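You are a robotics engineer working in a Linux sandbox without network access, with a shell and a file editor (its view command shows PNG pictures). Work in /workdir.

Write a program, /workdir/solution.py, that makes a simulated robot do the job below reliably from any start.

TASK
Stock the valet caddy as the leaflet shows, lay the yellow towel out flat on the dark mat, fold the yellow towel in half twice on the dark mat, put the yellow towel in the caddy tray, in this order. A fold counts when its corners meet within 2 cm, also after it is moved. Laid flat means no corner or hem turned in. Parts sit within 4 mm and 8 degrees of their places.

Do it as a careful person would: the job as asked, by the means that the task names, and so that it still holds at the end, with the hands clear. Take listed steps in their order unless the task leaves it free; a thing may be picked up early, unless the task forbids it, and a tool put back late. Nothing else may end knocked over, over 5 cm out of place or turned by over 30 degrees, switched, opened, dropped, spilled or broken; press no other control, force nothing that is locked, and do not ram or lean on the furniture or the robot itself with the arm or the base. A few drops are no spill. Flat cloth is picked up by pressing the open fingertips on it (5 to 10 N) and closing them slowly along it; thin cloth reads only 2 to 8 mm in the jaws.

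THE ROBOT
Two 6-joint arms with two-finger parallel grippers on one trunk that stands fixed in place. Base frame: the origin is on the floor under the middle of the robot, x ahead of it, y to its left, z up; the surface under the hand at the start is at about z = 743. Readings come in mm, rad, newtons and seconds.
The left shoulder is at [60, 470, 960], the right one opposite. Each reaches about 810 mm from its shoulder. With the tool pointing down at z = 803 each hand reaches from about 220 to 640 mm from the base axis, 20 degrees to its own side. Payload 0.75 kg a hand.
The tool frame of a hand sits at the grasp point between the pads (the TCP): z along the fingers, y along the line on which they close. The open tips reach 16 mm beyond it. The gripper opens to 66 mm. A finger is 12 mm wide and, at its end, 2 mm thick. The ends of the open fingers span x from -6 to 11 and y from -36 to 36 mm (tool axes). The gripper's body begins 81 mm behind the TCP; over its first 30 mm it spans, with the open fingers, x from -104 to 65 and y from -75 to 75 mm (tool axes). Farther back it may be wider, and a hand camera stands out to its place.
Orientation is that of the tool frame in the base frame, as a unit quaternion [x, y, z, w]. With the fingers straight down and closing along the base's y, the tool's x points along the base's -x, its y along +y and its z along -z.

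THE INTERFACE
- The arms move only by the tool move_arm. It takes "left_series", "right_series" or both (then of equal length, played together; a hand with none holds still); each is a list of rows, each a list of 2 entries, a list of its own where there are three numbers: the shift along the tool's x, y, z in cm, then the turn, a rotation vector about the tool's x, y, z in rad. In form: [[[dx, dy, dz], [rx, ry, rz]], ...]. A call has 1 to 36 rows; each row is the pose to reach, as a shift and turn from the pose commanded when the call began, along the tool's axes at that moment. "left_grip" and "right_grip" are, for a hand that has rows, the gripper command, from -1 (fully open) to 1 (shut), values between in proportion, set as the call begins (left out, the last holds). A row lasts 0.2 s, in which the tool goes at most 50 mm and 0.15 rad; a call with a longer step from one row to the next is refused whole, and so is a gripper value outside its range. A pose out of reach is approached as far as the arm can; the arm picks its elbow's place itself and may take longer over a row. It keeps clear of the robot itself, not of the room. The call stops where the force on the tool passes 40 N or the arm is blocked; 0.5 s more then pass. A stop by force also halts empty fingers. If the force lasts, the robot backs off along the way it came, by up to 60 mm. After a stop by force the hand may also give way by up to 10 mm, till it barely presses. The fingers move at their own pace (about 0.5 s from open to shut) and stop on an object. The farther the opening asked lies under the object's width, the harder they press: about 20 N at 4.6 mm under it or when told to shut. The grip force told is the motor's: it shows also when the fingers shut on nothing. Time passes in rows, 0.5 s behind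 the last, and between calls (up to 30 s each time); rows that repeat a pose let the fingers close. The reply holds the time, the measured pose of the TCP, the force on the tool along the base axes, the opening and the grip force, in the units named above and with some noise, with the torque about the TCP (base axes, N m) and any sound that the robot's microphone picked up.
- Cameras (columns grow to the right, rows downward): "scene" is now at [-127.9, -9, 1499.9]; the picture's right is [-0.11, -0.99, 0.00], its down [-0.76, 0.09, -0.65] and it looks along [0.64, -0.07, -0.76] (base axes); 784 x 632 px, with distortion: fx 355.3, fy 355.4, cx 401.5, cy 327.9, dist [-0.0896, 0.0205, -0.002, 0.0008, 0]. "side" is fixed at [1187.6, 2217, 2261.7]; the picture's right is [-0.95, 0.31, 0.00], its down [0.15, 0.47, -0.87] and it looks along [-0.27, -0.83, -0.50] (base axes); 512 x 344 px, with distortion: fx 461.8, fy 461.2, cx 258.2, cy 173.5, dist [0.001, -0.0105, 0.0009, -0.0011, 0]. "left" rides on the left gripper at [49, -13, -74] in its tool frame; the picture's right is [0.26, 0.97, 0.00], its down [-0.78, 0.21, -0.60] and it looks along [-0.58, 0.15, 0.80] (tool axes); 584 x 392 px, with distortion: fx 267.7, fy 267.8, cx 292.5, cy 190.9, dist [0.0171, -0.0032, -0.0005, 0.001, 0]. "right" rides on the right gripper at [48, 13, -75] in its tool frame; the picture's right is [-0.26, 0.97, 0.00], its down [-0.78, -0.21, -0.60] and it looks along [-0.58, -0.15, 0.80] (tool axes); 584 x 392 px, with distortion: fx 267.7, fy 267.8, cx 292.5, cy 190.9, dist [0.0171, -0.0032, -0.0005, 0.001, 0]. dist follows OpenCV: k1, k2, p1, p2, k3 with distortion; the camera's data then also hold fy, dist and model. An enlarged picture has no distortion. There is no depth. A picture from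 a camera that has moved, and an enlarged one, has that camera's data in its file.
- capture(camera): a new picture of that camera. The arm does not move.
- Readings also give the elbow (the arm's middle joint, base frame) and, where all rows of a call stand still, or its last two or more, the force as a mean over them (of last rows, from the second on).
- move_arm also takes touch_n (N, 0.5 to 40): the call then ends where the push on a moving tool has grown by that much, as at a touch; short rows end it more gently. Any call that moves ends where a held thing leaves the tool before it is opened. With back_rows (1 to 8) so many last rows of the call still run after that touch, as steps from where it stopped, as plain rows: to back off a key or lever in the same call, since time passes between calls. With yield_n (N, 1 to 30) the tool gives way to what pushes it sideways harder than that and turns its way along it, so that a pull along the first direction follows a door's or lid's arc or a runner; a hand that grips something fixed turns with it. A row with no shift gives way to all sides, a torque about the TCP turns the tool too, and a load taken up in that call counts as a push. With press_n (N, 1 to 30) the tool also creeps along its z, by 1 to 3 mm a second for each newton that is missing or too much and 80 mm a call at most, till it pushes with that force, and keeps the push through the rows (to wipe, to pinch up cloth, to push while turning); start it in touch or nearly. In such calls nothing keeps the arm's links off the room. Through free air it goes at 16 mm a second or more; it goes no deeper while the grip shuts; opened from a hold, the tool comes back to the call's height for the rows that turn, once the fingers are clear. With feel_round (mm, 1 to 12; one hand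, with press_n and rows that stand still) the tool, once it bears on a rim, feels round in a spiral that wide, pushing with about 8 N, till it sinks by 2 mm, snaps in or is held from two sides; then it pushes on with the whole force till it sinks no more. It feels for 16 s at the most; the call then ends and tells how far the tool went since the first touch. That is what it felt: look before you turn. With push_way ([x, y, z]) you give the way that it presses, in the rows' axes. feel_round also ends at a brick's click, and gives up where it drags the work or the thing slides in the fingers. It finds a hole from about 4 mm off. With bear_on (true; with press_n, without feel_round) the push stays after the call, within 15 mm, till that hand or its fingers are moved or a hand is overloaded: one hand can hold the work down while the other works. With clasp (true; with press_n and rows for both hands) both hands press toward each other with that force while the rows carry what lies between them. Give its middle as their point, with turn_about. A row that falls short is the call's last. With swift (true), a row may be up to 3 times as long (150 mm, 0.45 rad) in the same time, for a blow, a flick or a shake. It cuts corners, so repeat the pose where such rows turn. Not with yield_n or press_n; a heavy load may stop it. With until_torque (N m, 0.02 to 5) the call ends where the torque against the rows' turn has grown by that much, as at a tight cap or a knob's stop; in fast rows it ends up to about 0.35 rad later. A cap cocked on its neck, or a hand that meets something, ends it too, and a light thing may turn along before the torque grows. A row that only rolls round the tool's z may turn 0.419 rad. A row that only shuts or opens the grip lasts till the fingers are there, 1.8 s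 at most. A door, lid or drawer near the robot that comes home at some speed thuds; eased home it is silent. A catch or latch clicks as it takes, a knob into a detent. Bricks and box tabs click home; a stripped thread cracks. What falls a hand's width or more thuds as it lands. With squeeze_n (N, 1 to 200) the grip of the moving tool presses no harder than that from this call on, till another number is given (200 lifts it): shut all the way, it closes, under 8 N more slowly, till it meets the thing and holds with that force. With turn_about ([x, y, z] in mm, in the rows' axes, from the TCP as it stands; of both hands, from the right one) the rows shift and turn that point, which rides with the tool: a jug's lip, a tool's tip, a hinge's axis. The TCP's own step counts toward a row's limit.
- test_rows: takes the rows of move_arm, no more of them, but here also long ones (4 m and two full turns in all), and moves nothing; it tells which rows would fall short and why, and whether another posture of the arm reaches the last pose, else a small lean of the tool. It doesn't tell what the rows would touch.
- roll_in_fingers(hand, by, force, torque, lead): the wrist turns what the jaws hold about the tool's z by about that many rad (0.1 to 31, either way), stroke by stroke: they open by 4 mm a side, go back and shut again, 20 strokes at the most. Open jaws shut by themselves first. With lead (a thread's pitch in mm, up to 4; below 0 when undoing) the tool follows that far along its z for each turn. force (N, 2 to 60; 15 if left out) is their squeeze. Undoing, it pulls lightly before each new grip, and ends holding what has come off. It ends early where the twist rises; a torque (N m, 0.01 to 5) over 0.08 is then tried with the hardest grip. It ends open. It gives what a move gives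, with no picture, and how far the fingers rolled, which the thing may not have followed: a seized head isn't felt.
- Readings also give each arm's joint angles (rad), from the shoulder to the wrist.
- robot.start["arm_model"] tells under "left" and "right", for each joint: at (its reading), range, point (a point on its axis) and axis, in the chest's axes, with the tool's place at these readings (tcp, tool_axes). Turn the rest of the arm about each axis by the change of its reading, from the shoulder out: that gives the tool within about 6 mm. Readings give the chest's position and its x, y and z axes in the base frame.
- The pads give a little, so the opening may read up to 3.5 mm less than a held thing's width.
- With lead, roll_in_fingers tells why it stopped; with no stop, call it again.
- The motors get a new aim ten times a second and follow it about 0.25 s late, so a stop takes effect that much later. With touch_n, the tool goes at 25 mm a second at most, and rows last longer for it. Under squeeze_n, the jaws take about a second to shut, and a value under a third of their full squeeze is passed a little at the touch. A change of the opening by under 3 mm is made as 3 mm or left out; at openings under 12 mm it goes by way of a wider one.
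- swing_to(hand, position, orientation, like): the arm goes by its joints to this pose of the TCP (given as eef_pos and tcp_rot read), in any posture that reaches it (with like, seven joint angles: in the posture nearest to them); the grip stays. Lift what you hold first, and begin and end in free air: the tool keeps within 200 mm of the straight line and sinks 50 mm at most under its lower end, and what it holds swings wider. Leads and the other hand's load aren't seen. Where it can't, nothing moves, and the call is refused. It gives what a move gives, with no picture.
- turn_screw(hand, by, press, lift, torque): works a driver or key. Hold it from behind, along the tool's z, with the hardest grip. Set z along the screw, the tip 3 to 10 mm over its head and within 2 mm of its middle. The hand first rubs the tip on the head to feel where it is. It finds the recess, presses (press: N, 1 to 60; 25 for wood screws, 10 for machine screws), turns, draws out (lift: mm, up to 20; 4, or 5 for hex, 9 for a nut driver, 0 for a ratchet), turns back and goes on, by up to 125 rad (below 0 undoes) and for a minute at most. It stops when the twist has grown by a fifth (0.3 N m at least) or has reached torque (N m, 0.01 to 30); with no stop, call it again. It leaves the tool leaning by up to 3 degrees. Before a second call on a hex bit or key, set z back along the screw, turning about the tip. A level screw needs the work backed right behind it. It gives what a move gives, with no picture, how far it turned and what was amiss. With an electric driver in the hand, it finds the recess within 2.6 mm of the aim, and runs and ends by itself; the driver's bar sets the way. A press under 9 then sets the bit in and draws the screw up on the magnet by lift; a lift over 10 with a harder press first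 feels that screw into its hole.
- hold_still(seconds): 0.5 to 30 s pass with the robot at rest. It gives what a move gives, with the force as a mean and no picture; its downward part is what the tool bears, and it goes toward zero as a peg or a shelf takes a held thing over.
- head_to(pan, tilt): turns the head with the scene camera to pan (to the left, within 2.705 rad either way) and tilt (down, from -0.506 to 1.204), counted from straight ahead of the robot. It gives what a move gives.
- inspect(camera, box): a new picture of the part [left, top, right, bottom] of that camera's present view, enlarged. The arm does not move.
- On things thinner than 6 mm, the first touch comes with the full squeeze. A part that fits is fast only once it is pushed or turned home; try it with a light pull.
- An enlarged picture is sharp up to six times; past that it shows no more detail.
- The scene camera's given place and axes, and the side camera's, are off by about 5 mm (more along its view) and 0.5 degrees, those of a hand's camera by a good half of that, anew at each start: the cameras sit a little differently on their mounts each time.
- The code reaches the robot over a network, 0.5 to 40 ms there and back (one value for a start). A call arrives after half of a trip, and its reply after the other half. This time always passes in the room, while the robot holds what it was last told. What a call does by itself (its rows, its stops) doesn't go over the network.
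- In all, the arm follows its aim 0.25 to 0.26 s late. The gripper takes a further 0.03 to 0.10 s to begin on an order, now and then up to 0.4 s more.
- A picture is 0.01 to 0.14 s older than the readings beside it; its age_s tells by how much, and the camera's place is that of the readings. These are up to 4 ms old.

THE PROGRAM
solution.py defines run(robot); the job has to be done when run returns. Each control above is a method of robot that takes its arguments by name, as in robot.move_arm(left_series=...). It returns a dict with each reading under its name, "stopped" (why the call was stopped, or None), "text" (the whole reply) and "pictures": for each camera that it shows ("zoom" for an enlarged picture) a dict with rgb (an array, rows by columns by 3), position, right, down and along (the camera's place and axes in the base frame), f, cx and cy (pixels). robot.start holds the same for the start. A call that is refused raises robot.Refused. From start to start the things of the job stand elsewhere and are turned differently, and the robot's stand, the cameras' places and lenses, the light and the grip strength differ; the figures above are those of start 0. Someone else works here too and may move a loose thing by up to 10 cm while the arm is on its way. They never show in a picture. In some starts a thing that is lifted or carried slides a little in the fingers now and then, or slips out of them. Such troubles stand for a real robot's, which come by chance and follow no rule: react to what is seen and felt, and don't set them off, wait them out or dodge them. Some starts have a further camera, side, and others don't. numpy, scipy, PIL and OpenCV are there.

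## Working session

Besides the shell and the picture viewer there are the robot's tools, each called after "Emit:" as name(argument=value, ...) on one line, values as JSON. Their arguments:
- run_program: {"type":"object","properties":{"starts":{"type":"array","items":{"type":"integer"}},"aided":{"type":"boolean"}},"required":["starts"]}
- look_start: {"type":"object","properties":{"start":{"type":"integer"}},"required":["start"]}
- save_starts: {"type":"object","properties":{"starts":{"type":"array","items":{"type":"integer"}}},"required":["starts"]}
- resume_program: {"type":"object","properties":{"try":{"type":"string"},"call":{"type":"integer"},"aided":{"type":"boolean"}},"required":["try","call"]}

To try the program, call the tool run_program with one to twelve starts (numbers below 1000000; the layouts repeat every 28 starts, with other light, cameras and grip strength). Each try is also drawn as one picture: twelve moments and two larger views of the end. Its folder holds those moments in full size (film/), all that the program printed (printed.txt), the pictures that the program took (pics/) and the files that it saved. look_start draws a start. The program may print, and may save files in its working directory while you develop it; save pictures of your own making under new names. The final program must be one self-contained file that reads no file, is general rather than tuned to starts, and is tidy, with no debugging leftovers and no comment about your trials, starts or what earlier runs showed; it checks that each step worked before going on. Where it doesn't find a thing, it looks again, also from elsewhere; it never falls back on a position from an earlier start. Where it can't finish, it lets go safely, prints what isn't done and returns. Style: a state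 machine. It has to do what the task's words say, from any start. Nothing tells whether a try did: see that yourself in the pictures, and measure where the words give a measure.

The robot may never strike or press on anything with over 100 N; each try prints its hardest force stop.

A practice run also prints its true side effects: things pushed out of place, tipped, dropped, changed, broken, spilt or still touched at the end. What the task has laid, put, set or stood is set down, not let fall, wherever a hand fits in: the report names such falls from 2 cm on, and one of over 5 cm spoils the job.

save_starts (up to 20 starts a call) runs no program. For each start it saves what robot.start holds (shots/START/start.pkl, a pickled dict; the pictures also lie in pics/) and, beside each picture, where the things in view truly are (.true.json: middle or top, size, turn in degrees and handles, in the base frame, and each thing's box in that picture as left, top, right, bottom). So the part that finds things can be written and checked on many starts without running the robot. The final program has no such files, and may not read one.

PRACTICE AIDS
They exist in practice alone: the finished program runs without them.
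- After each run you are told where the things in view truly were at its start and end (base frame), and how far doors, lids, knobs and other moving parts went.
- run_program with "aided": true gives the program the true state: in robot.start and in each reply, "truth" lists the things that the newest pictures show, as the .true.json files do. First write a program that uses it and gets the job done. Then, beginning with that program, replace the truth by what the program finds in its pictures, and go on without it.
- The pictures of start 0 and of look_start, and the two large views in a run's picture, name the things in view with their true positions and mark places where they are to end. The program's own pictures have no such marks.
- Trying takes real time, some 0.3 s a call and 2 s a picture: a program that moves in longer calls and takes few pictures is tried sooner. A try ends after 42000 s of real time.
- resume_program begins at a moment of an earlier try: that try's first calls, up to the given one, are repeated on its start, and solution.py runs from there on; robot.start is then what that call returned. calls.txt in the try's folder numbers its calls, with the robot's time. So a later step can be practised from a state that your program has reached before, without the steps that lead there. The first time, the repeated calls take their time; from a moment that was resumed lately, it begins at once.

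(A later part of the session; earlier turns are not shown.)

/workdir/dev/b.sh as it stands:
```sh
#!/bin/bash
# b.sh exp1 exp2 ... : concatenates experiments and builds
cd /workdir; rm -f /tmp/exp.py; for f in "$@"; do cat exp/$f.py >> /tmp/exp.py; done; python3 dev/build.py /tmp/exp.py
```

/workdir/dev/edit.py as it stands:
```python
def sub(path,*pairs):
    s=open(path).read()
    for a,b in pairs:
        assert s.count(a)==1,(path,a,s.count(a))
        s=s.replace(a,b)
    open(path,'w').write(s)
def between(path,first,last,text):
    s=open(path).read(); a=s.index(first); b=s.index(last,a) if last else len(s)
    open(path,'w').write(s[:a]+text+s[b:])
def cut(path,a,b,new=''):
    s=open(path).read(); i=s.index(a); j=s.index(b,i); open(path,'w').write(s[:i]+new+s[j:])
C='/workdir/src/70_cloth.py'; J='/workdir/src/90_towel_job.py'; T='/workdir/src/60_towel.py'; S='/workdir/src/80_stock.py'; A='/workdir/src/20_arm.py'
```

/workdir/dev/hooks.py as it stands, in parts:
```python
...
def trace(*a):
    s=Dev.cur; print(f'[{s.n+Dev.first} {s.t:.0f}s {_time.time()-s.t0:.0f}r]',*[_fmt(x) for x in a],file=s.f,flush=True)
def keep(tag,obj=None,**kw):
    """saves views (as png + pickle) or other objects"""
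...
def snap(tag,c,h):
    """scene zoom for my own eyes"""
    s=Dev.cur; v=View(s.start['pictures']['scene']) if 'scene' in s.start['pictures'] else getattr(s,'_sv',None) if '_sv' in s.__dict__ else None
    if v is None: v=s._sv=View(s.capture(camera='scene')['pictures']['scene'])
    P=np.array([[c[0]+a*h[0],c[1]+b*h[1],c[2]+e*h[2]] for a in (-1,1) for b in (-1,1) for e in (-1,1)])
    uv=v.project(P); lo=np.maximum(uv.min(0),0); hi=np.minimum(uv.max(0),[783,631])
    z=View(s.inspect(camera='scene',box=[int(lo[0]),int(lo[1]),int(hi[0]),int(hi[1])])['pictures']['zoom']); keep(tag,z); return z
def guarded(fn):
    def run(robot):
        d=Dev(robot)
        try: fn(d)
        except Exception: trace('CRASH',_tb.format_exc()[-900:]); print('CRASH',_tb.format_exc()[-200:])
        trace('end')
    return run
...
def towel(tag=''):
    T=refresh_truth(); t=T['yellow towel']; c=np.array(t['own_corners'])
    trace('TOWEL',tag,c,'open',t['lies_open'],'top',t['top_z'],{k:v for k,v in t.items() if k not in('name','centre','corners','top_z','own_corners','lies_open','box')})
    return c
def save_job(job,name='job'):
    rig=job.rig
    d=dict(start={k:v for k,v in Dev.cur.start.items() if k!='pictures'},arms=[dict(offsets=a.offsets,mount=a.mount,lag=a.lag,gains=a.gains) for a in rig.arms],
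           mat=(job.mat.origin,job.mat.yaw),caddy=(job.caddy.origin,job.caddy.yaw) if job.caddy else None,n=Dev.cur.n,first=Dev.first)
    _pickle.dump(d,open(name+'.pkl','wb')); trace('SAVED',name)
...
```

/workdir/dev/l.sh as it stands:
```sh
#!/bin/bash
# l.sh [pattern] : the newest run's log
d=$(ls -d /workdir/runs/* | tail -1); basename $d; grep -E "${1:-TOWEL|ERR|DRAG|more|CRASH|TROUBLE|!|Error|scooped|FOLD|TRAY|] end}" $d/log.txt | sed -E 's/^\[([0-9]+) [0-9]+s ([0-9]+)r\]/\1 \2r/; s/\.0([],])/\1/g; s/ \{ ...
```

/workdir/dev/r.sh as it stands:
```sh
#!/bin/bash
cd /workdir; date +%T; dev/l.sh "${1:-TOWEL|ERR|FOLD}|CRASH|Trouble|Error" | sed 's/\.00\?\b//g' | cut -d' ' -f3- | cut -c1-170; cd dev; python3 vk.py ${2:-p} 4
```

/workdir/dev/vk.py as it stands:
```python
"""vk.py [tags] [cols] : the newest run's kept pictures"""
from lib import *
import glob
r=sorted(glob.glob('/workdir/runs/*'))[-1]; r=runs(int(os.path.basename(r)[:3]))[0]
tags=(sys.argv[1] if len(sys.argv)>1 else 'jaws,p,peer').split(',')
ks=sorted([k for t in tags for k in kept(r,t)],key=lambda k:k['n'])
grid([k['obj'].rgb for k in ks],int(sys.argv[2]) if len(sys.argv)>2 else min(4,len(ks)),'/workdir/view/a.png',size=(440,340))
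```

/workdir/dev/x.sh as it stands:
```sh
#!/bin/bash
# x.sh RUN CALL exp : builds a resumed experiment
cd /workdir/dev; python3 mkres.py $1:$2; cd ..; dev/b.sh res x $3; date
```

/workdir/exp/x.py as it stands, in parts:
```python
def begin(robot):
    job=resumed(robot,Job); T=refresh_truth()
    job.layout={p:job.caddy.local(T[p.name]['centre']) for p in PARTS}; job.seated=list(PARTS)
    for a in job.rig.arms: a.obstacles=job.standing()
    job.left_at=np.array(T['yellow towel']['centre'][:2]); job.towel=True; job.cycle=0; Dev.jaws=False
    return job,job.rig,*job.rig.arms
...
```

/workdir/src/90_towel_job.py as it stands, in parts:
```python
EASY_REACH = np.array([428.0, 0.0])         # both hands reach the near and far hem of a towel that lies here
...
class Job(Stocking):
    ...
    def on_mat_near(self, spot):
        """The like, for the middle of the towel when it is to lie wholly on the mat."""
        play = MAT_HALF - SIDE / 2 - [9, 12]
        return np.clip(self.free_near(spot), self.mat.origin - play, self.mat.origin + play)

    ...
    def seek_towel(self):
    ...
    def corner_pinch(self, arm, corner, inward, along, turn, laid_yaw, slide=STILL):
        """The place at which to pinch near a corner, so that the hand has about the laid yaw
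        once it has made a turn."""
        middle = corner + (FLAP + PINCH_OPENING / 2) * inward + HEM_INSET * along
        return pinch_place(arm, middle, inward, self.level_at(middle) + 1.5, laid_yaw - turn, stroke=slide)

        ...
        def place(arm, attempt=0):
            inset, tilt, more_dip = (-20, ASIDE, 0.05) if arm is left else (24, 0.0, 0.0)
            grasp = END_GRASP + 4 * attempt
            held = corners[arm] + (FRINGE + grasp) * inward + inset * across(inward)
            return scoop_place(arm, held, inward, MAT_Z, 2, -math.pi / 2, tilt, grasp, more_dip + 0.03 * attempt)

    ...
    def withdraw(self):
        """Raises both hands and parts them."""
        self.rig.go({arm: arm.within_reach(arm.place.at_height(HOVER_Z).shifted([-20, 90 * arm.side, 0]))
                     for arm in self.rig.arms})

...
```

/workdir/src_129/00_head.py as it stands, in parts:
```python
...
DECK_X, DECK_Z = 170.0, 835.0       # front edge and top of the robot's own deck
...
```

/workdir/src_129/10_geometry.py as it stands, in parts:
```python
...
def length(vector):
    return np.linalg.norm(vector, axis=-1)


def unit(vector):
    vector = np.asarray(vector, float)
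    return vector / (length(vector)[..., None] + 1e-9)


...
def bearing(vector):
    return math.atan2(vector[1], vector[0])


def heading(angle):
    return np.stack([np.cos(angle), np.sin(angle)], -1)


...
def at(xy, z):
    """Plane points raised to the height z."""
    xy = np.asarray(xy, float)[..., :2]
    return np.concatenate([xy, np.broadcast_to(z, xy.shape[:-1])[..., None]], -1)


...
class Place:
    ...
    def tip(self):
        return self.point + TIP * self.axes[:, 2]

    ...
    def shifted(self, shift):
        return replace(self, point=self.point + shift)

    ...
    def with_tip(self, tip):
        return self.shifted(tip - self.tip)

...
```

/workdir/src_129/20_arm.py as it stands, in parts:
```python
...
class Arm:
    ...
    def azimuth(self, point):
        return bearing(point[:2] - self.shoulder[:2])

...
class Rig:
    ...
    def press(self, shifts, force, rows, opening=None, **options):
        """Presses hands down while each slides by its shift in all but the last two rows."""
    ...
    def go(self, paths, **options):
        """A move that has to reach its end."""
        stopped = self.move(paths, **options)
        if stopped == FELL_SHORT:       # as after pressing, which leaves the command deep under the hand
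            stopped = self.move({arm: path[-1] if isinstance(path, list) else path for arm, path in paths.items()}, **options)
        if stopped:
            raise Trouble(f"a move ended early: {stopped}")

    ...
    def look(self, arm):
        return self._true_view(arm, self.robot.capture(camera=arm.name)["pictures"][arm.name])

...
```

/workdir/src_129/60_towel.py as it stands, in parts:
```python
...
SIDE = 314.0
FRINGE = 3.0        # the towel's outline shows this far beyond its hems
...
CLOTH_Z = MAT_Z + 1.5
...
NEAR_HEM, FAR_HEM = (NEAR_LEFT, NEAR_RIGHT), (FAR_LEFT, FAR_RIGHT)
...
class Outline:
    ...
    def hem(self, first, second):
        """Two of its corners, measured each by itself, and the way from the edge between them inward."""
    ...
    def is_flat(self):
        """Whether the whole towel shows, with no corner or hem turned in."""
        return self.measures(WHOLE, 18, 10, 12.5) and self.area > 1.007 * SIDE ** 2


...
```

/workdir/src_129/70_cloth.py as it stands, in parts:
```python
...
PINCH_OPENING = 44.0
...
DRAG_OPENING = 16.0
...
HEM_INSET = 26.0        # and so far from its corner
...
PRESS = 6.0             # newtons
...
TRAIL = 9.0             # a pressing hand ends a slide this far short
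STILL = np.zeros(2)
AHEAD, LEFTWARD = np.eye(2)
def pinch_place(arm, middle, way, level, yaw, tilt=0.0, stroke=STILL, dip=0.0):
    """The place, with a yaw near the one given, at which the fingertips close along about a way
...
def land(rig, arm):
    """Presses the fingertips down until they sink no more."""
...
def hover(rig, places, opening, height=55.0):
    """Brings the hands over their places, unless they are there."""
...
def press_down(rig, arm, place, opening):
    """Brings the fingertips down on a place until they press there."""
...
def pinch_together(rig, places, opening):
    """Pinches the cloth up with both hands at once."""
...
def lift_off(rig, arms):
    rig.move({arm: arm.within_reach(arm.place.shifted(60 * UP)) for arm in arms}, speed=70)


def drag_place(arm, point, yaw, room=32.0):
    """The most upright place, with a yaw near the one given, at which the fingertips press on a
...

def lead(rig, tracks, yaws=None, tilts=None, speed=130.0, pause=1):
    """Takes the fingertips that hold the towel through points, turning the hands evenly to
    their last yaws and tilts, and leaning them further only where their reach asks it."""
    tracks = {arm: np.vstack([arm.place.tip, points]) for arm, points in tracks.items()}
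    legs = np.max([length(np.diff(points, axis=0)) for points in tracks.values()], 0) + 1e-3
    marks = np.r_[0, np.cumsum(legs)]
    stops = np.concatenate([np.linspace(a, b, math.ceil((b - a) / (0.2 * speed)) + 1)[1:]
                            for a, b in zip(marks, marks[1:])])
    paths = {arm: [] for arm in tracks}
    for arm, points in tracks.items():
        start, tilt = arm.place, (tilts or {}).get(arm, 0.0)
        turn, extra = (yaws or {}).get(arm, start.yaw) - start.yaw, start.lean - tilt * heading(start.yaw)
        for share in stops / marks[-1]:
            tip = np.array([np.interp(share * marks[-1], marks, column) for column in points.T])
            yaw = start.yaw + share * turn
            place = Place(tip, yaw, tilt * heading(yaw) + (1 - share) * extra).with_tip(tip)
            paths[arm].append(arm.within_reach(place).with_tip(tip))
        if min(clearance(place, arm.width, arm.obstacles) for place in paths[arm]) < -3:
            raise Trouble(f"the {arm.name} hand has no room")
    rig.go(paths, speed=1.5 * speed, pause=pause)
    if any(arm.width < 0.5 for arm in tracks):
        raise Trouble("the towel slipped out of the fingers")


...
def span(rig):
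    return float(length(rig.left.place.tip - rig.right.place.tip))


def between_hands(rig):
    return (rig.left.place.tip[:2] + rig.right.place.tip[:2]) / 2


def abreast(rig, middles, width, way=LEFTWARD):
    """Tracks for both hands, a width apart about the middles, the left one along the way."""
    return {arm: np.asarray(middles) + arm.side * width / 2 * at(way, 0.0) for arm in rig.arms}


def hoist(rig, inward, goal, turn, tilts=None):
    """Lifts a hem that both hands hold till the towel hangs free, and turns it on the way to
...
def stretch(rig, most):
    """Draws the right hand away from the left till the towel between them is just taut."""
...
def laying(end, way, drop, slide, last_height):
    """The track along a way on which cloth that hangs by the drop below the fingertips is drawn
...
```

View /workdir/view/a.png

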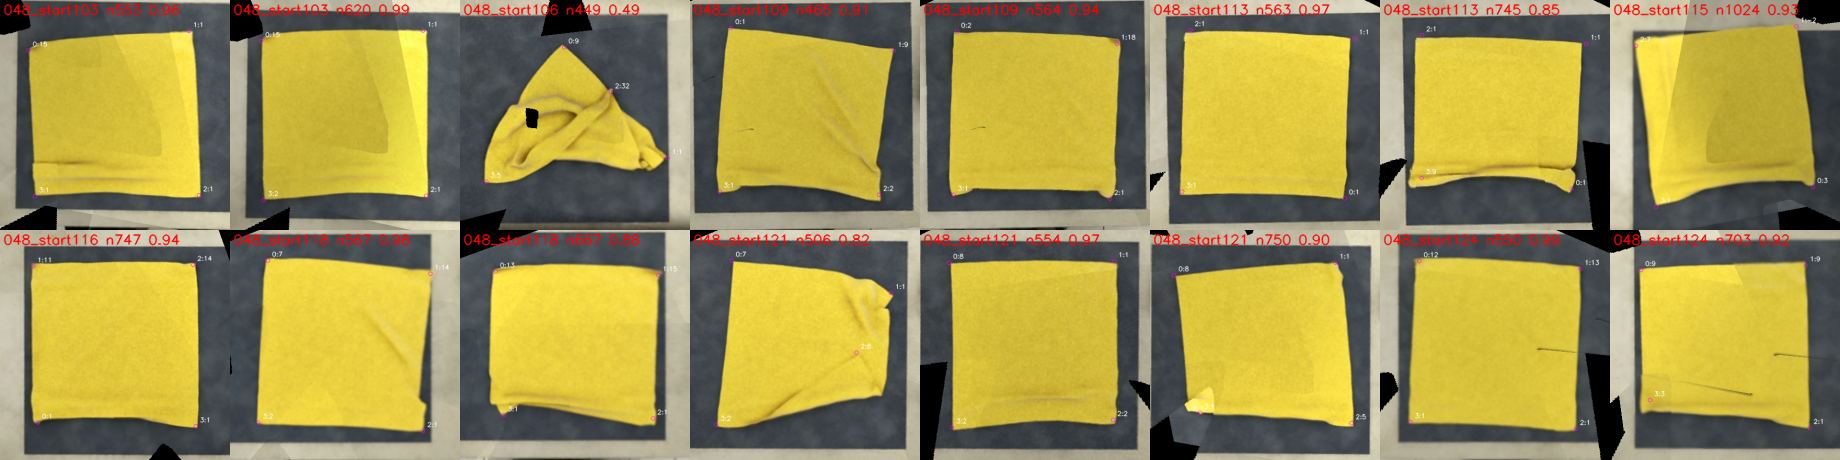

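```bash
cd /workdir; ls runs/060_start*/ | head -20; grep -l "def unpinch" runs/*/solution.py 2>/dev/null | wc -l; grep -h -E "laying\(|unpinch|back" exp/x*.py | cut -c1-190 | sort | uniq | head -30; for d in src_047 src_048 src_081 src_089 src_110; do grep -h -E "spot = here|track = laying" $d/[79]0*.py; done
```

```text
calls.pkl
calls.txt
dbg
film
film.png
job.pkl
log.txt
pics
printed.txt
solution.py
212
    end=job.caddy.world(TRAY_MIDDLE)+(113-depth)*way; track=laying(end,way,drop,slide,last); high=HOLE_Z+BOTTLE.height+drop+40
    lead(rig,{R:laying(held,-inward,drop,slide,16.)},speed=70); let_lie(rig,{R:-inward})
    track = laying(middle + (SIDE / 2 - HEM_GRASP) * way, way, SIDE - HEM_GRASP, 50.0, 10.0)
    track=laying(middle-(SIDE/2-g-drag)*AHEAD,-AHEAD,SIDE-g,50.,h0)
        spot = here.tip[:2] - 12 * way
        track = laying(end, AHEAD, drop, 70.0, 24.0)
        track = laying(middle - (SIDE / 2 - 54) * AHEAD, -AHEAD, SIDE - 60, 60.0, 22.0)
        track = laying(middle + (SIDE / 2 - HEM_GRASP) * way, way, SIDE - HEM_GRASP, 50.0, 10.0)
        track = laying(hem + (drop + 22) * AHEAD, AHEAD, drop, 70.0, 0.0)[:5]
        track = laying(end, way, drop, 0.0, 14.0)
        spot = here.tip[:2] - 0.65 * (here.tip[2] - CLOTH_Z) * way
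        track = laying(end, AHEAD, drop, 70.0, 24.0)
        track = laying(middle + (SIDE / 2 - 88) * way, way, SIDE - 60, 35.0, 38.0)
        track = laying(hem + (drop + 26 + 13 * layers) * AHEAD, AHEAD, drop, 70.0, 0.0)[:5]
        track = laying(end, way, drop, 0.0, 14.0)
        spot = here.tip[:2] - 0.65 * (here.tip[2] - CLOTH_Z) * way
        track = laying(end, AHEAD, drop, 70.0, 24.0)
        track = laying(middle + (SIDE / 2 - 88) * way, way, SIDE - 60, 35.0, 38.0)
        track = laying(end, -LEFTWARD, SIDE / 2 - HEM_GRASP, 40.0, 12.0)
        track = laying(last.point[:2], way, drop, 25.0, 16.0)
        spot = here.tip[:2] - 12 * way
        track = laying(end, AHEAD, drop, 70.0, 24.0)
        track = laying(middle - (SIDE / 2 - 54) * AHEAD, -AHEAD, SIDE - 60, 60.0, 22.0)
        track = laying(middle - (SIDE / 2 - HEM_GRASP) * AHEAD, -AHEAD, SIDE - HEM_GRASP, 50.0, 10.0)
        track = laying(end, -LEFTWARD, SIDE / 2 - HEM_GRASP, 30.0, 12.0)
        track = laying(last.point[:2], way, drop, 4.0, 16.0)
        spot = here.tip[:2] - 12 * way
        track = laying(end, AHEAD, drop, 70.0, 24.0)
        track = laying(middle - (SIDE / 2 - 54) * AHEAD, -AHEAD, SIDE - 60, 60.0, 22.0)
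        track = laying(middle + (SIDE / 2 - HEM_GRASP) * way, way, SIDE - HEM_GRASP, 50.0, 10.0)
```

```bash
cd /workdir; cat > exp/y1.py <<'E'
def see(job,tag):
    rig=job.rig; m=at(between_hands(rig),rig.left.place.tip[2]); trace('ERR',tag,rig.left.place.tip,rig.right.place.tip,span(rig))
    keep('p',rig.look(rig.left)); snap('p',m,(70,165,20))
def main(robot):
    job,rig,L,R=begin(robot); job.seek_towel()
    corners,inward=job.towel.hem(*NEAR_HEM)
    places={arm:job.corner_pinch(arm,c,inward,unit(o-c),0.,-arm.side*math.pi/2) for arm,c,o in zip(rig.arms,corners,corners[::-1])}
    pinch_together(rig,places,PINCH_OPENING); see(job,'pinched')
    middle=job.on_mat_near(EASY_REACH)
    track=laying(middle-(SIDE/2-54)*AHEAD,-AHEAD,SIDE-60,60.,22.)
    hoist(rig,inward,at(middle,track[0,2]),-bearing(inward)); width=stretch(rig,SIDE-HEM_INSET)
    lead(rig,abreast(rig,track[:1],width),pause=4); see(job,'hang'); trace('== HANG'); save_job(job)
    lead(rig,abreast(rig,track[1:],width),speed=110); see(job,'laid'); towel('laid2')
    outwards={arm:-AHEAD+0.2*arm.side*LEFTWARD for arm in rig.arms}
    rig.go({arm:arm.place.with_tip(at(arm.place.tip[:2]-12*way,CLOTH_Z+6)) for arm,way in outwards.items()},speed=50,pause=1)
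    for arm in outwards: land(rig,arm)
    see(job,'landed')
    for opening, slide in ((0.0, 18), (16.0, 9), (32.0, 9), (PINCH_OPENING + 6, 9)):
        rig.press({arm: slide * way for arm, way in outwards.items()}, PRESS, rows=4, opening=opening)
        if opening: see(job,'open')
    lift_off(rig,outwards); see(job,'off'); towel('end')
run=guarded(main)
E
dev/x.sh 113_start292 446 y1
```

```text
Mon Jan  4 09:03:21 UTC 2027
```

Emit:
resume_program(try="113_start292", call=446, aided=true)

```text
start 292: the program ran to its end; ended at 773 s after 57 calls; force stops 0; side effects: none; picture: runs/130_start292/film.png
truly, at the start (base frame, mm): valet caddy middle [402.0, -473.0, 760.0], turned -39.0 degrees; glass cleaner bottle middle [254.0, 250.0, 800.0], turned -56.0 degrees; wax bottle middle [371.0, 210.0, 800.0], turned -97.0 degrees; wheel cleaner bottle middle [263.0, 426.0, 800.0], turned 154.0 degrees; touch-up paint stick middle [235.0, 361.0, 782.0], turned 161.0 degrees; lacquer stick middle [261.0, 180.0, 782.0], turned 65.0 degrees; door seal stick middle [488.0, 434.0, 782.0], turned -55.0 degrees; lock oil stick middle [323.0, 308.0, 782.0], turned 12.0 degrees; yellow towel middle [526.0, 283.0, 758.0], its own corners [[506.0, 312.0, 742.0], [609.0, 226.0, 760.0], [596.0, 243.0, 778.0], [374.0, 334.0, 741.0]], 30% lying open; dark mat top [435.0, -60.0, 743.0], turned -90.0 degrees; caddy tray top [365.0, -519.0, 744.0], turned -39.0 degrees
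truly, at the end (base frame, mm): valet caddy middle [402.0, -473.0, 760.0], turned -39.0 degrees; glass cleaner bottle middle [428.0, -331.0, 808.0], turned -106.0 degrees; wax bottle middle [482.0, -374.0, 808.0], turned -178.0 degrees; wheel cleaner bottle middle [535.0, -415.0, 808.0], turned -157.0 degrees; touch-up paint stick middle [385.0, -372.0, 790.0], turned 136.0 degrees; lacquer stick middle [425.0, -403.0, 790.0], turned 57.0 degrees; door seal stick middle [465.0, -435.0, 790.0], turned -128.0 degrees; lock oil stick middle [505.0, -468.0, 790.0], turned -31.0 degrees; yellow towel middle [435.0, -14.0, 746.0], its own corners [[582.0, 149.0, 747.0], [595.0, -168.0, 746.0], [325.0, -174.0, 745.0], [269.0, 132.0, 744.0]], 92% lying open; dark mat top [435.0, -60.0, 743.0], turned -90.0 degrees; caddy tray top [365.0, -519.0, 744.0], turned -39.0 degrees
```

```bash
cd /workdir; dev/r.sh "==|ERR|TOWEL" p
```

```text
09:07:20
130_start292
ERR landed [-1.34,1.12,0.84] [-1.64,-1.59,0.35]
ERR shut [-1.07,0.89,0.83] [-2.05,-1.05,0.46] [2.50,8.80]
ERR pinched [307,119.1,745.3] [307.8,-151.9,745] 270.99
ERR hang [639.3,118.5,1031.8] [637.5,-159.3,1021.7] 277.95
== HANG
ERR laid [330.2,118.5,768] [334.4,-153.8,766.1] 272.30
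TOWEL laid2 [[593,139,748],[597,-178,746],[331,-182,759],[325,135,744]] open 0.85 top 782
ERR landed [342.2,116.5,745.5] [346.7,-150.9,749.9] 267.47
ERR open [330.1,118.7,745.9] [330.7,-153.9,744.7] 272.54
ERR open [323,120.2,746.1] [321.8,-154.1,744.4] 274.35
ERR open [314.4,121.5,746.6] [317.5,-155.6,745.1] 277.15
ERR off [301,125.9,800.9] [302.6,-161.5,798.2] 287.51
TOWEL end [[582,149,747],[595,-168,746],[325,-174,745],[269,132,744]] open 0.92 top 769
```

View /workdir/view/a.png

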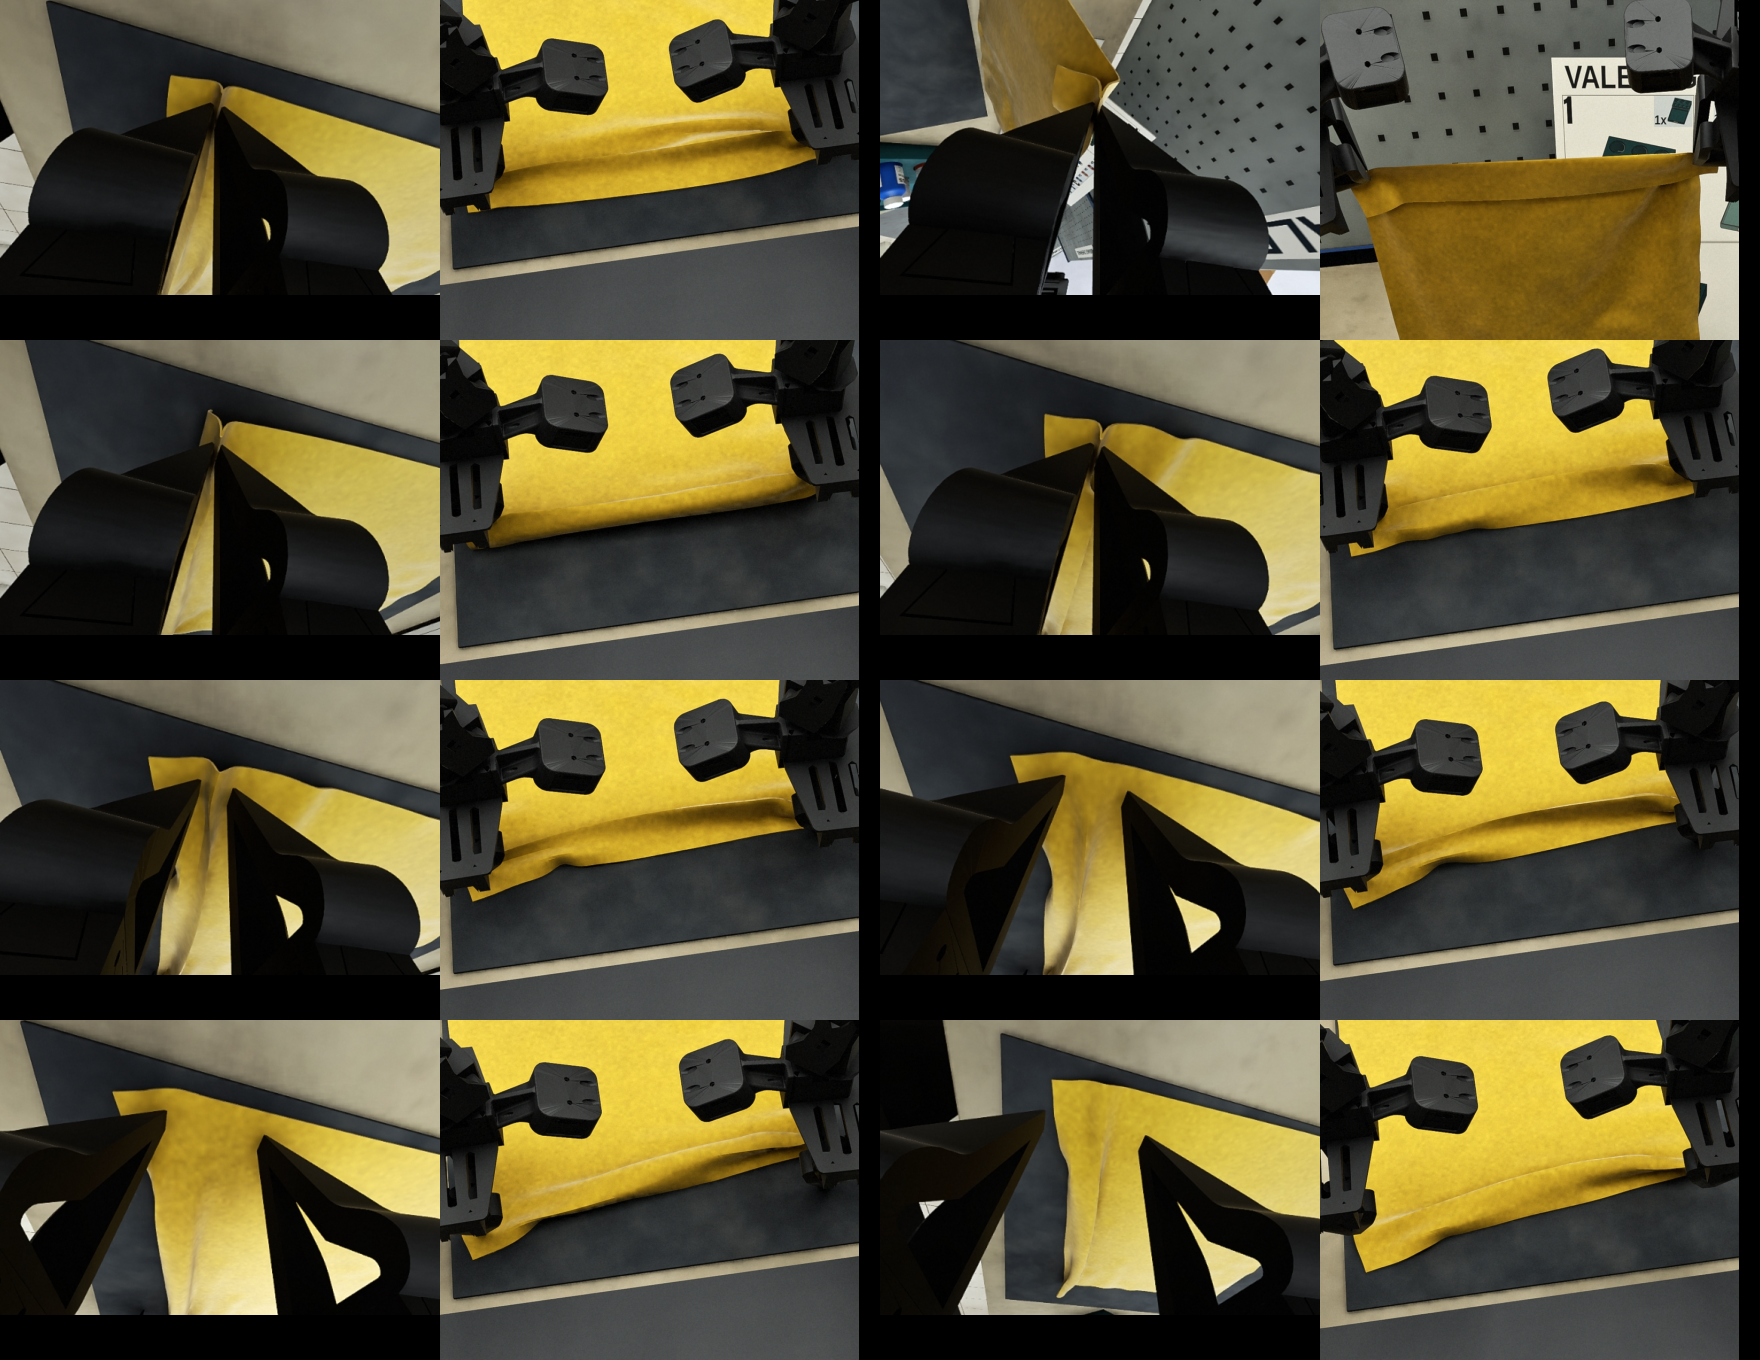

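```bash
cd /workdir; python3 - <<'E'
import sys; sys.path.insert(0,'dev')
from edit import *
sub(C,('def lead(rig, tracks, yaws=None, tilts=None, speed=130.0, pause=1):','def lead(rig, tracks, yaws=None, tilts=None, lean=STILL, speed=130.0, pause=1):'),
 ('their last yaws and tilts, and leaning them further','their last yaws, tilts and lean, and leaning them further'),
 ('tilt * heading(yaw) + (1 - share) * extra)','tilt * heading(yaw) + (1 - share) * extra + share * lean)'))
E
cat > exp/y1.py <<'E'
def see(job,tag):
    rig=job.rig; m=at(between_hands(rig),rig.left.place.tip[2]); trace('ERR',tag,rig.left.place.tip,rig.right.place.tip,span(rig),rig.left.place.lean)
    keep('p',rig.look(rig.left)); snap('p',m,(70,165,20))
def spread(job,ridge,opening,pitch,height,back):
    rig=job.rig; job.seek_towel(); trace('ERR flat',job.towel.is_flat())
    corners,inward=job.towel.hem(*NEAR_HEM)
    places={arm:pinch_place(arm,c+(FRINGE+ridge)*inward+HEM_INSET*unit(o-c),inward,CLOTH_Z,-arm.side*math.pi/2) for arm,c,o in zip(rig.arms,corners,corners[::-1])}
    pinch_together(rig,places,opening); see(job,'pinched')
    middle=job.on_mat_near(EASY_REACH)
    track=laying(middle-(SIDE/2-54)*AHEAD,-AHEAD,SIDE-45,60.,height)
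    hoist(rig,inward,at(middle,track[0,2]),-bearing(inward)); width=stretch(rig,SIDE-HEM_INSET)+4
    lead(rig,abreast(rig,track[:1],width-4),pause=4)
    lead(rig,abreast(rig,track[1:],width),lean=-pitch*AHEAD,speed=110); see(job,'laid'); towel('laid2')
    ends=abreast(rig,at(track[-1,:2]+back*AHEAD,CLOTH_Z+7),width)
    rig.go({arm:arm.place.with_tip(end) for arm,end in ends.items()},speed=50,pause=1)
    lead(rig,{arm:[end] for arm,end in ends.items()},speed=60)
    outwards={arm:-AHEAD+0.1*arm.side*LEFTWARD for arm in rig.arms}
    for arm in outwards: land(rig,arm)
    see(job,'landed')
    for o, slide in ((0.0, 18), (16.0, 9), (32.0, 9), (opening + 6, 12)):
        rig.press({arm: slide * way for arm, way in outwards.items()}, PRESS, rows=4, opening=o)
    lift_off(rig,outwards); see(job,'off'); towel('end')
def main(robot):
    job,rig,L,R=begin(robot)
    spread(job,27,38.,0.6,32.,18.)
    spread(job,35,44.,0.6,32.,18.)
run=guarded(main)
E
dev/x.sh 113_start292 446 y1
```

```text
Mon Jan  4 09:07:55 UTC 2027
```

Emit:
resume_program(try="113_start292", call=446, aided=true)

```text
start 292: the program ran to its end; ended at 866 s after 106 calls; force stops 0; side effects: none; picture: runs/131_start292/film.png
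truly, at the start (base frame, mm): valet caddy middle [402.0, -473.0, 760.0], turned -39.0 degrees; glass cleaner bottle middle [254.0, 250.0, 800.0], turned -56.0 degrees; wax bottle middle [371.0, 210.0, 800.0], turned -97.0 degrees; wheel cleaner bottle middle [263.0, 426.0, 800.0], turned 154.0 degrees; touch-up paint stick middle [235.0, 361.0, 782.0], turned 161.0 degrees; lacquer stick middle [261.0, 180.0, 782.0], turned 65.0 degrees; door seal stick middle [488.0, 434.0, 782.0], turned -55.0 degrees; lock oil stick middle [323.0, 308.0, 782.0], turned 12.0 degrees; yellow towel middle [526.0, 283.0, 758.0], its own corners [[506.0, 312.0, 742.0], [609.0, 226.0, 760.0], [596.0, 243.0, 778.0], [374.0, 334.0, 741.0]], 30% lying open; dark mat top [435.0, -60.0, 743.0], turned -90.0 degrees; caddy tray top [365.0, -519.0, 744.0], turned -39.0 degrees
truly, at the end (base frame, mm): valet caddy middle [402.0, -473.0, 760.0], turned -39.0 degrees; glass cleaner bottle middle [428.0, -331.0, 808.0], turned -106.0 degrees; wax bottle middle [482.0, -374.0, 808.0], turned -178.0 degrees; wheel cleaner bottle middle [535.0, -415.0, 808.0], turned -157.0 degrees; touch-up paint stick middle [385.0, -372.0, 790.0], turned 136.0 degrees; lacquer stick middle [425.0, -403.0, 790.0], turned 57.0 degrees; door seal stick middle [465.0, -435.0, 790.0], turned -128.0 degrees; yellow towel middle [425.0, -13.0, 746.0], its own corners [[565.0, 154.0, 747.0], [587.0, -163.0, 746.0], [279.0, -173.0, 744.0], [277.0, 115.0, 744.0]], 89% lying open; dark mat top [435.0, -60.0, 743.0], turned -90.0 degrees; caddy tray top [365.0, -519.0, 744.0], turned -39.0 degrees
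```

```bash
cd /workdir; dev/r.sh "==|ERR|TOWEL" p
```

```text
09:15:48
131_start292
ERR flat True
ERR landed [-0.76,2.08,0.95] [0.44,0.65,0.43]
ERR shut [1.46,1.3,0.84] [2.47,3.52,0.33] [2.20,2.50]
ERR pinched [301.5,119.4,745.3] [303.4,-147.3,744.8] 266.66 [-0,-0.01]
ERR laid [331.8,118.6,776] [329,-155.9,778.9] 274.49 [-0.59,-0.01]
TOWEL laid2 [[600,134,748],[600,-182,746],[313,-183,775],[320,130,768]] open 0.91 top 786
ERR landed [349.3,114.4,747.2] [348.9,-148.7,748.4] 263.07 [0.03,-0.03]
ERR off [300.4,124.6,783.9] [297.2,-160.3,785.9] 284.95 [0,0.01]
TOWEL end [[593,130,747],[583,-187,746],[281,-179,744],[283,129,745]] open 0.95 top 758
ERR flat False
ERR landed [-0.2,0.08,0.97] [-1.21,-1.93,0.3]
ERR shut [-1.73,-0.01,0.77] [-0.17,-1.72,0.5] [2.20,7.50]
ERR pinched [323.6,120.2,745.3] [313.8,-154,745] 274.46 [0,-0]
ERR laid [330.1,124.9,776.2] [331.2,-162.2,777.6] 287.09 [-0.59,-0.02]
TOWEL laid2 [[570,151,747],[587,-165,746],[318,-188,771],[305,119,761]] open 0.82 top 787
ERR landed [349.9,121.3,746.8] [349.8,-158.7,749.5] 280.04 [0.03,-0.03]
ERR off [301.1,132.8,784.5] [298.9,-170.3,787] 303.09 [0.01,0.02]
TOWEL end [[565,154,747],[587,-163,746],[279,-173,744],[277,115,744]] open 0.89 top 765
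```

View /workdir/view/a.png

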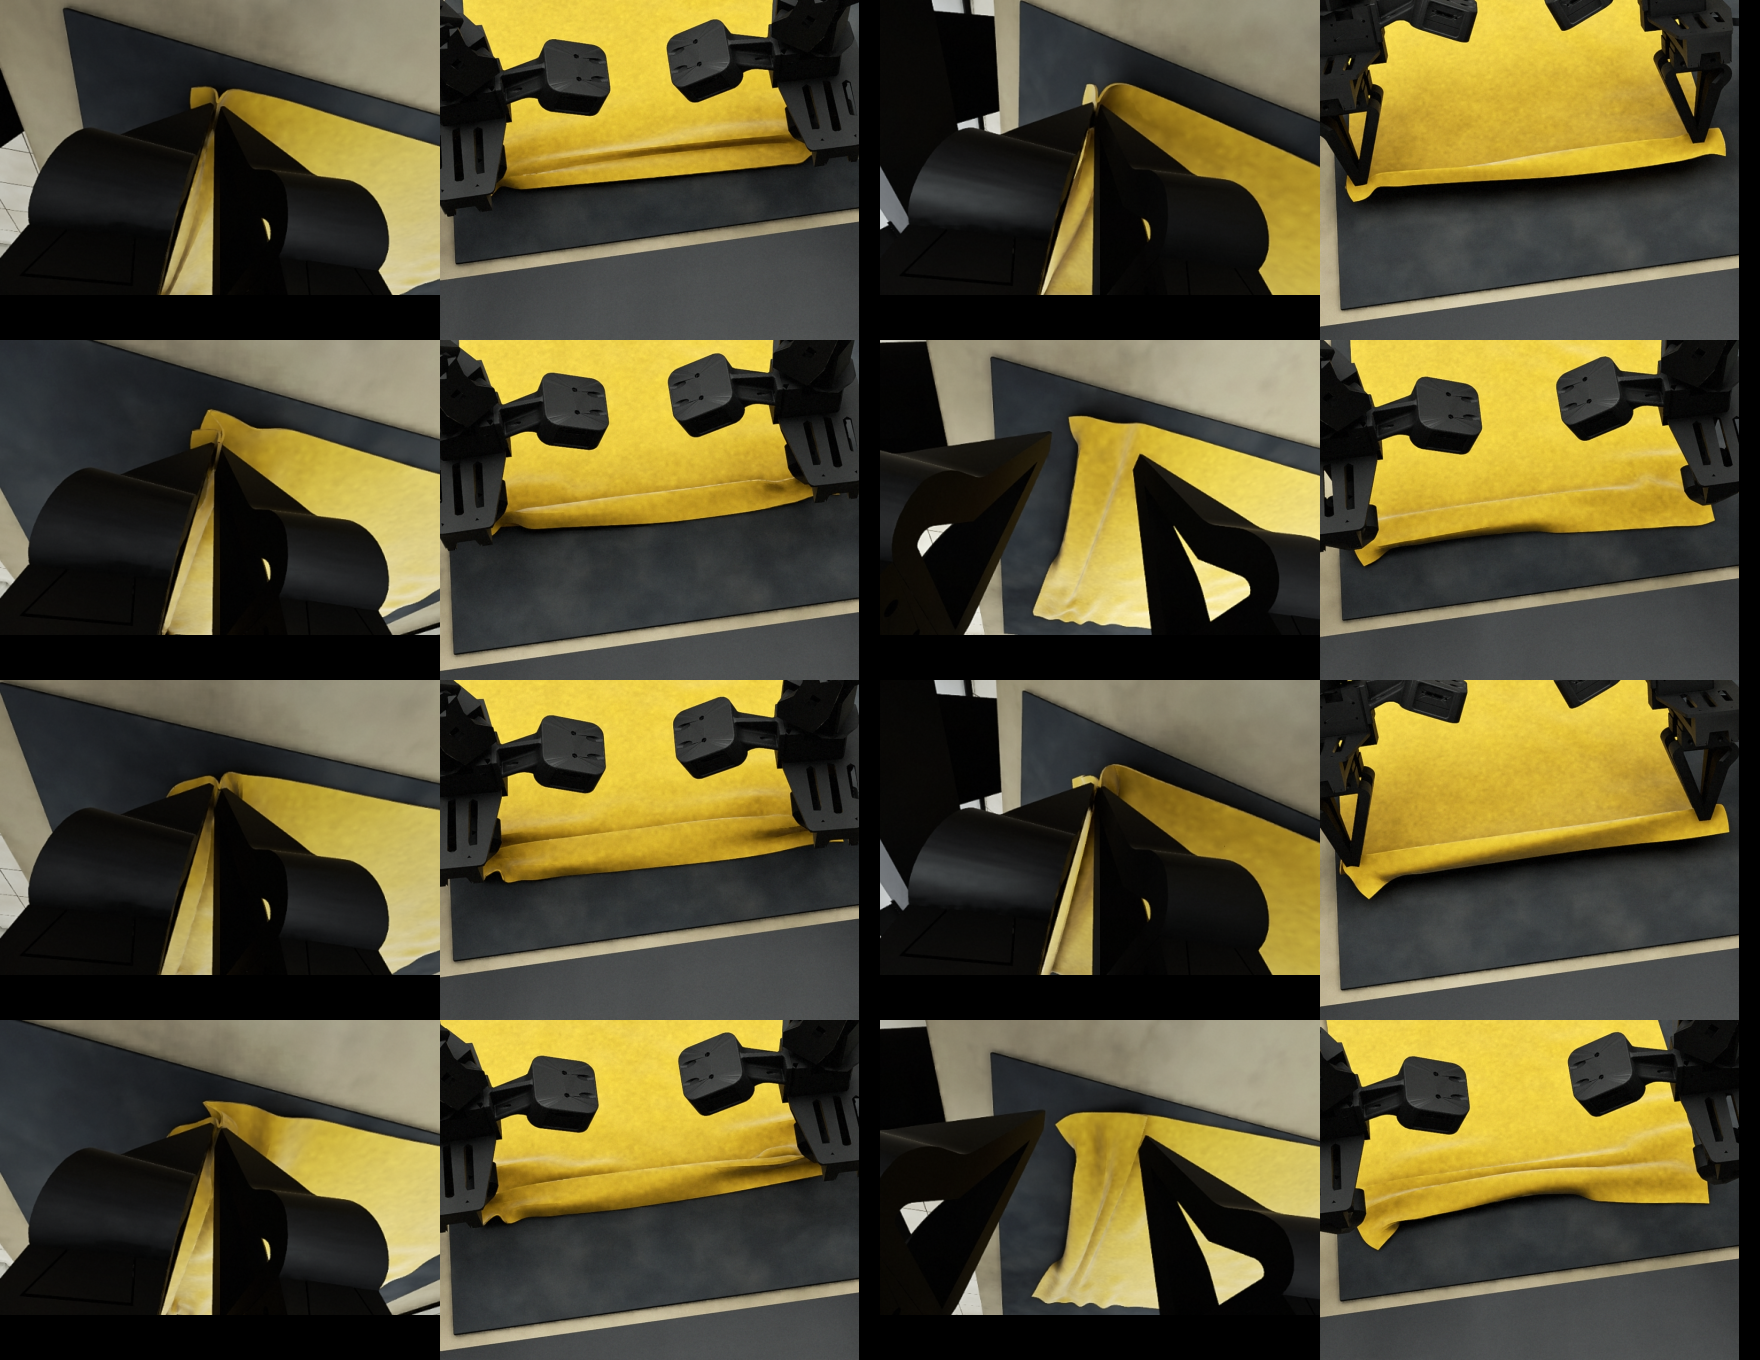

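```bash
cd /workdir; cat > exp/y1.py <<'E'
def see(job,tag):
    rig=job.rig; trace('ERR',tag,rig.left.place.tip,rig.right.place.tip,span(rig))
    snap('p',at(job.left_at,760.),(190,190,10))
def pull(rig, spots, stroke):
    places={arm:drag_place(arm,at(spot+stroke,CLOTH_Z),arm.azimuth(spot),10.) for arm,spot in spots.items()}
    places={arm:place and place.shifted(at(-stroke,0.)) for arm,place in places.items()}
    hover(rig,places,DRAG_OPENING)
    for arm,place in places.items(): press_down(rig,arm,place,DRAG_OPENING)
    middle=between_hands(rig)
    rig.press({arm:stroke+TRAIL*unit(stroke)+5*unit(spot-middle) for arm,spot in spots.items()},PRESS,rows=4+int(length(stroke)/10))
    rig.press({arm:-0.7*TRAIL*unit(stroke)-3*unit(spot-middle) for arm,spot in spots.items()},PRESS,rows=4)
    trace('ERR pulled',*[arm.place.tip[:2]-spot-stroke for arm,spot in spots.items()])
    lift_off(rig,spots)
def spread(job,ridge,opening,height,back):
    rig=job.rig; job.seek_towel(); trace('ERR flat',job.towel.is_flat())
    corners,inward=job.towel.hem(*NEAR_HEM)
    places={arm:pinch_place(arm,c+(FRINGE+ridge)*inward+HEM_INSET*unit(o-c),inward,CLOTH_Z,-arm.side*math.pi/2) for arm,c,o in zip(rig.arms,corners,corners[::-1])}
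    pinch_together(rig,places,opening)
    middle=job.on_mat_near(EASY_REACH); job.left_at=middle
    drop=SIDE-ridge-18; x=middle[0]-SIDE/2-10+ridge-18-back; x=max(x,DECK_X+70)
    track=laying(np.array([x,middle[1]]),-AHEAD,drop,60.,height)
    hoist(rig,inward,at(middle,track[0,2]),-bearing(inward)); width=stretch(rig,SIDE-HEM_INSET)+4
    lead(rig,abreast(rig,track[:1],width-4),pause=4)
    lead(rig,abreast(rig,track[1:],width),speed=110); see(job,'laid'); c=towel('laid2')
    lead(rig,abreast(rig,[at(track[-1],CLOTH_Z+ridge-12),at(track[-1,:2]+0.75*back*AHEAD,CLOTH_Z+0.55*(ridge-12)),at(track[-1,:2]+back*AHEAD,CLOTH_Z+6)],width),speed=50)
    for arm in rig.arms: land(rig,arm)
    see(job,'landed'); trace('== LANDED'); save_job(job)
    for o, slide in ((0.0, 8), (16.0, 9), (32.0, 9), (opening, 6)):
        rig.press({arm: slide * (AHEAD+0.15*arm.side*LEFTWARD) for arm in rig.arms}, PRESS, rows=4, opening=o)
    lift_off(rig,rig.arms); see(job,'off'); c=towel('off')
    far=c[np.argsort(c[:,0])[2:],:2]; far=far[np.argsort(-far[:,1])]
    pull(rig,{arm:f-30*AHEAD-arm.side*35*LEFTWARD for arm,f in zip(rig.arms,far)},(middle[0]+SIDE/2+15-far[:,0].mean())*AHEAD)
    job.withdraw(); see(job,'end'); towel('end')
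def main(robot):
    job,rig,L,R=begin(robot)
    spread(job,35,44.,40.,40.)
    spread(job,65,44.,65.,65.)
    job.seek_towel(); trace('ERR flat',job.towel.is_flat())
run=guarded(main)
E
dev/x.sh 113_start292 446 y1
```

```text
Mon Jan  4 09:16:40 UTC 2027
```

Emit:
resume_program(try="113_start292", call=446, aided=true)

```text
start 292: the program ran to its end; ended at 877 s after 96 calls; force stops 0; side effects: none; picture: runs/132_start292/film.png
truly, at the start (base frame, mm): valet caddy middle [402.0, -473.0, 760.0], turned -39.0 degrees; glass cleaner bottle middle [254.0, 250.0, 800.0], turned -56.0 degrees; wax bottle middle [371.0, 210.0, 800.0], turned -97.0 degrees; wheel cleaner bottle middle [263.0, 426.0, 800.0], turned 154.0 degrees; touch-up paint stick middle [235.0, 361.0, 782.0], turned 161.0 degrees; lacquer stick middle [261.0, 180.0, 782.0], turned 65.0 degrees; door seal stick middle [488.0, 434.0, 782.0], turned -55.0 degrees; lock oil stick middle [323.0, 308.0, 782.0], turned 12.0 degrees; yellow towel middle [526.0, 283.0, 758.0], its own corners [[506.0, 312.0, 742.0], [609.0, 226.0, 760.0], [596.0, 243.0, 778.0], [374.0, 334.0, 741.0]], 30% lying open; dark mat top [435.0, -60.0, 743.0], turned -90.0 degrees; caddy tray top [365.0, -519.0, 744.0], turned -39.0 degrees
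truly, at the end (base frame, mm): valet caddy middle [402.0, -473.0, 760.0], turned -39.0 degrees; glass cleaner bottle middle [428.0, -331.0, 808.0], turned -106.0 degrees; wax bottle middle [482.0, -374.0, 808.0], turned -178.0 degrees; wheel cleaner bottle middle [535.0, -415.0, 808.0], turned -157.0 degrees; touch-up paint stick middle [385.0, -372.0, 790.0], turned 136.0 degrees; lacquer stick middle [425.0, -403.0, 790.0], turned 57.0 degrees; door seal stick middle [465.0, -435.0, 790.0], turned -128.0 degrees; lock oil stick middle [505.0, -468.0, 790.0], turned -31.0 degrees; yellow towel middle [452.0, -28.0, 745.0], its own corners [[584.0, 132.0, 747.0], [597.0, -185.0, 746.0], [360.0, -185.0, 748.0], [358.0, 123.0, 759.0]], 73% lying open; dark mat top [435.0, -60.0, 743.0], turned -90.0 degrees; caddy tray top [365.0, -519.0, 744.0], turned -39.0 degrees; valet leaflet middle [771.0, -256.0, 873.0], turned -99.0 degrees
CRASH  ~~~~~~~~~~~~~~^^^^^^^^^^^^^^^^^^^^
  File "solution.py", line 1580, in pinch_together
    raise Trouble("the fingers did not catch the towel")
<run_path>.Trouble: the fingers did not catch the towel
```

```bash
cd /workdir; dev/r.sh "==|ERR|TOWEL|measures" p
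```

```text
09:24:41
132_start292
measures [429.1,-21.5] -0.03 [3.8,2.8,-11.5,-3.1] rag 6.80 area 1.03
ERR flat True
ERR landed [-0.58,1.05,0.95] [-0.59,-2.69,0.64]
ERR shut [0.44,0.8,0.86] [1.21,0.13,0.54] [2.20,2.50]
ERR laid [240.8,121.1,783.9] [240.8,-158.1,780.5] 279.25
TOWEL laid2 [[497,124,748],[485,-191,746],[233,-185,769],[232,133,759]] open 0.81 top 804
ERR landed [279.9,123.2,746.7] [279.3,-155.8,746.3] 279.02
== LANDED
ERR off [312.9,129.5,803.1] [310.6,-163.8,801.9] 293.26
TOWEL off [[497,124,747],[484,-191,746],[271,-181,746],[257,131,753]] open 0.71 top 762
ERR pulled [-0.59,-2.05] [5.3,6]
ERR end [554.7,180.3,894.9] [545.7,-245.7,891.6] 426.10
TOWEL end [[604,117,746],[597,-185,746],[361,-185,748],[360,127,760]] open 0.74 top 760
measures [475.6,-28.7] -0 [-81.6,0.9,-78.3,-12.4] rag 7.56 area 0.78
ERR flat False
ERR landed [-0.78,0.99,1.11] [-0.58,-1.99,1.84]
ERR shut [0.82,0.53,1.18] [0.92,-0.03,0.86] [2.20,0]
CRASH Traceback (most recent call last):
  raise Trouble("the fingers did not catch the towel")
fingers did not catch the towel
```

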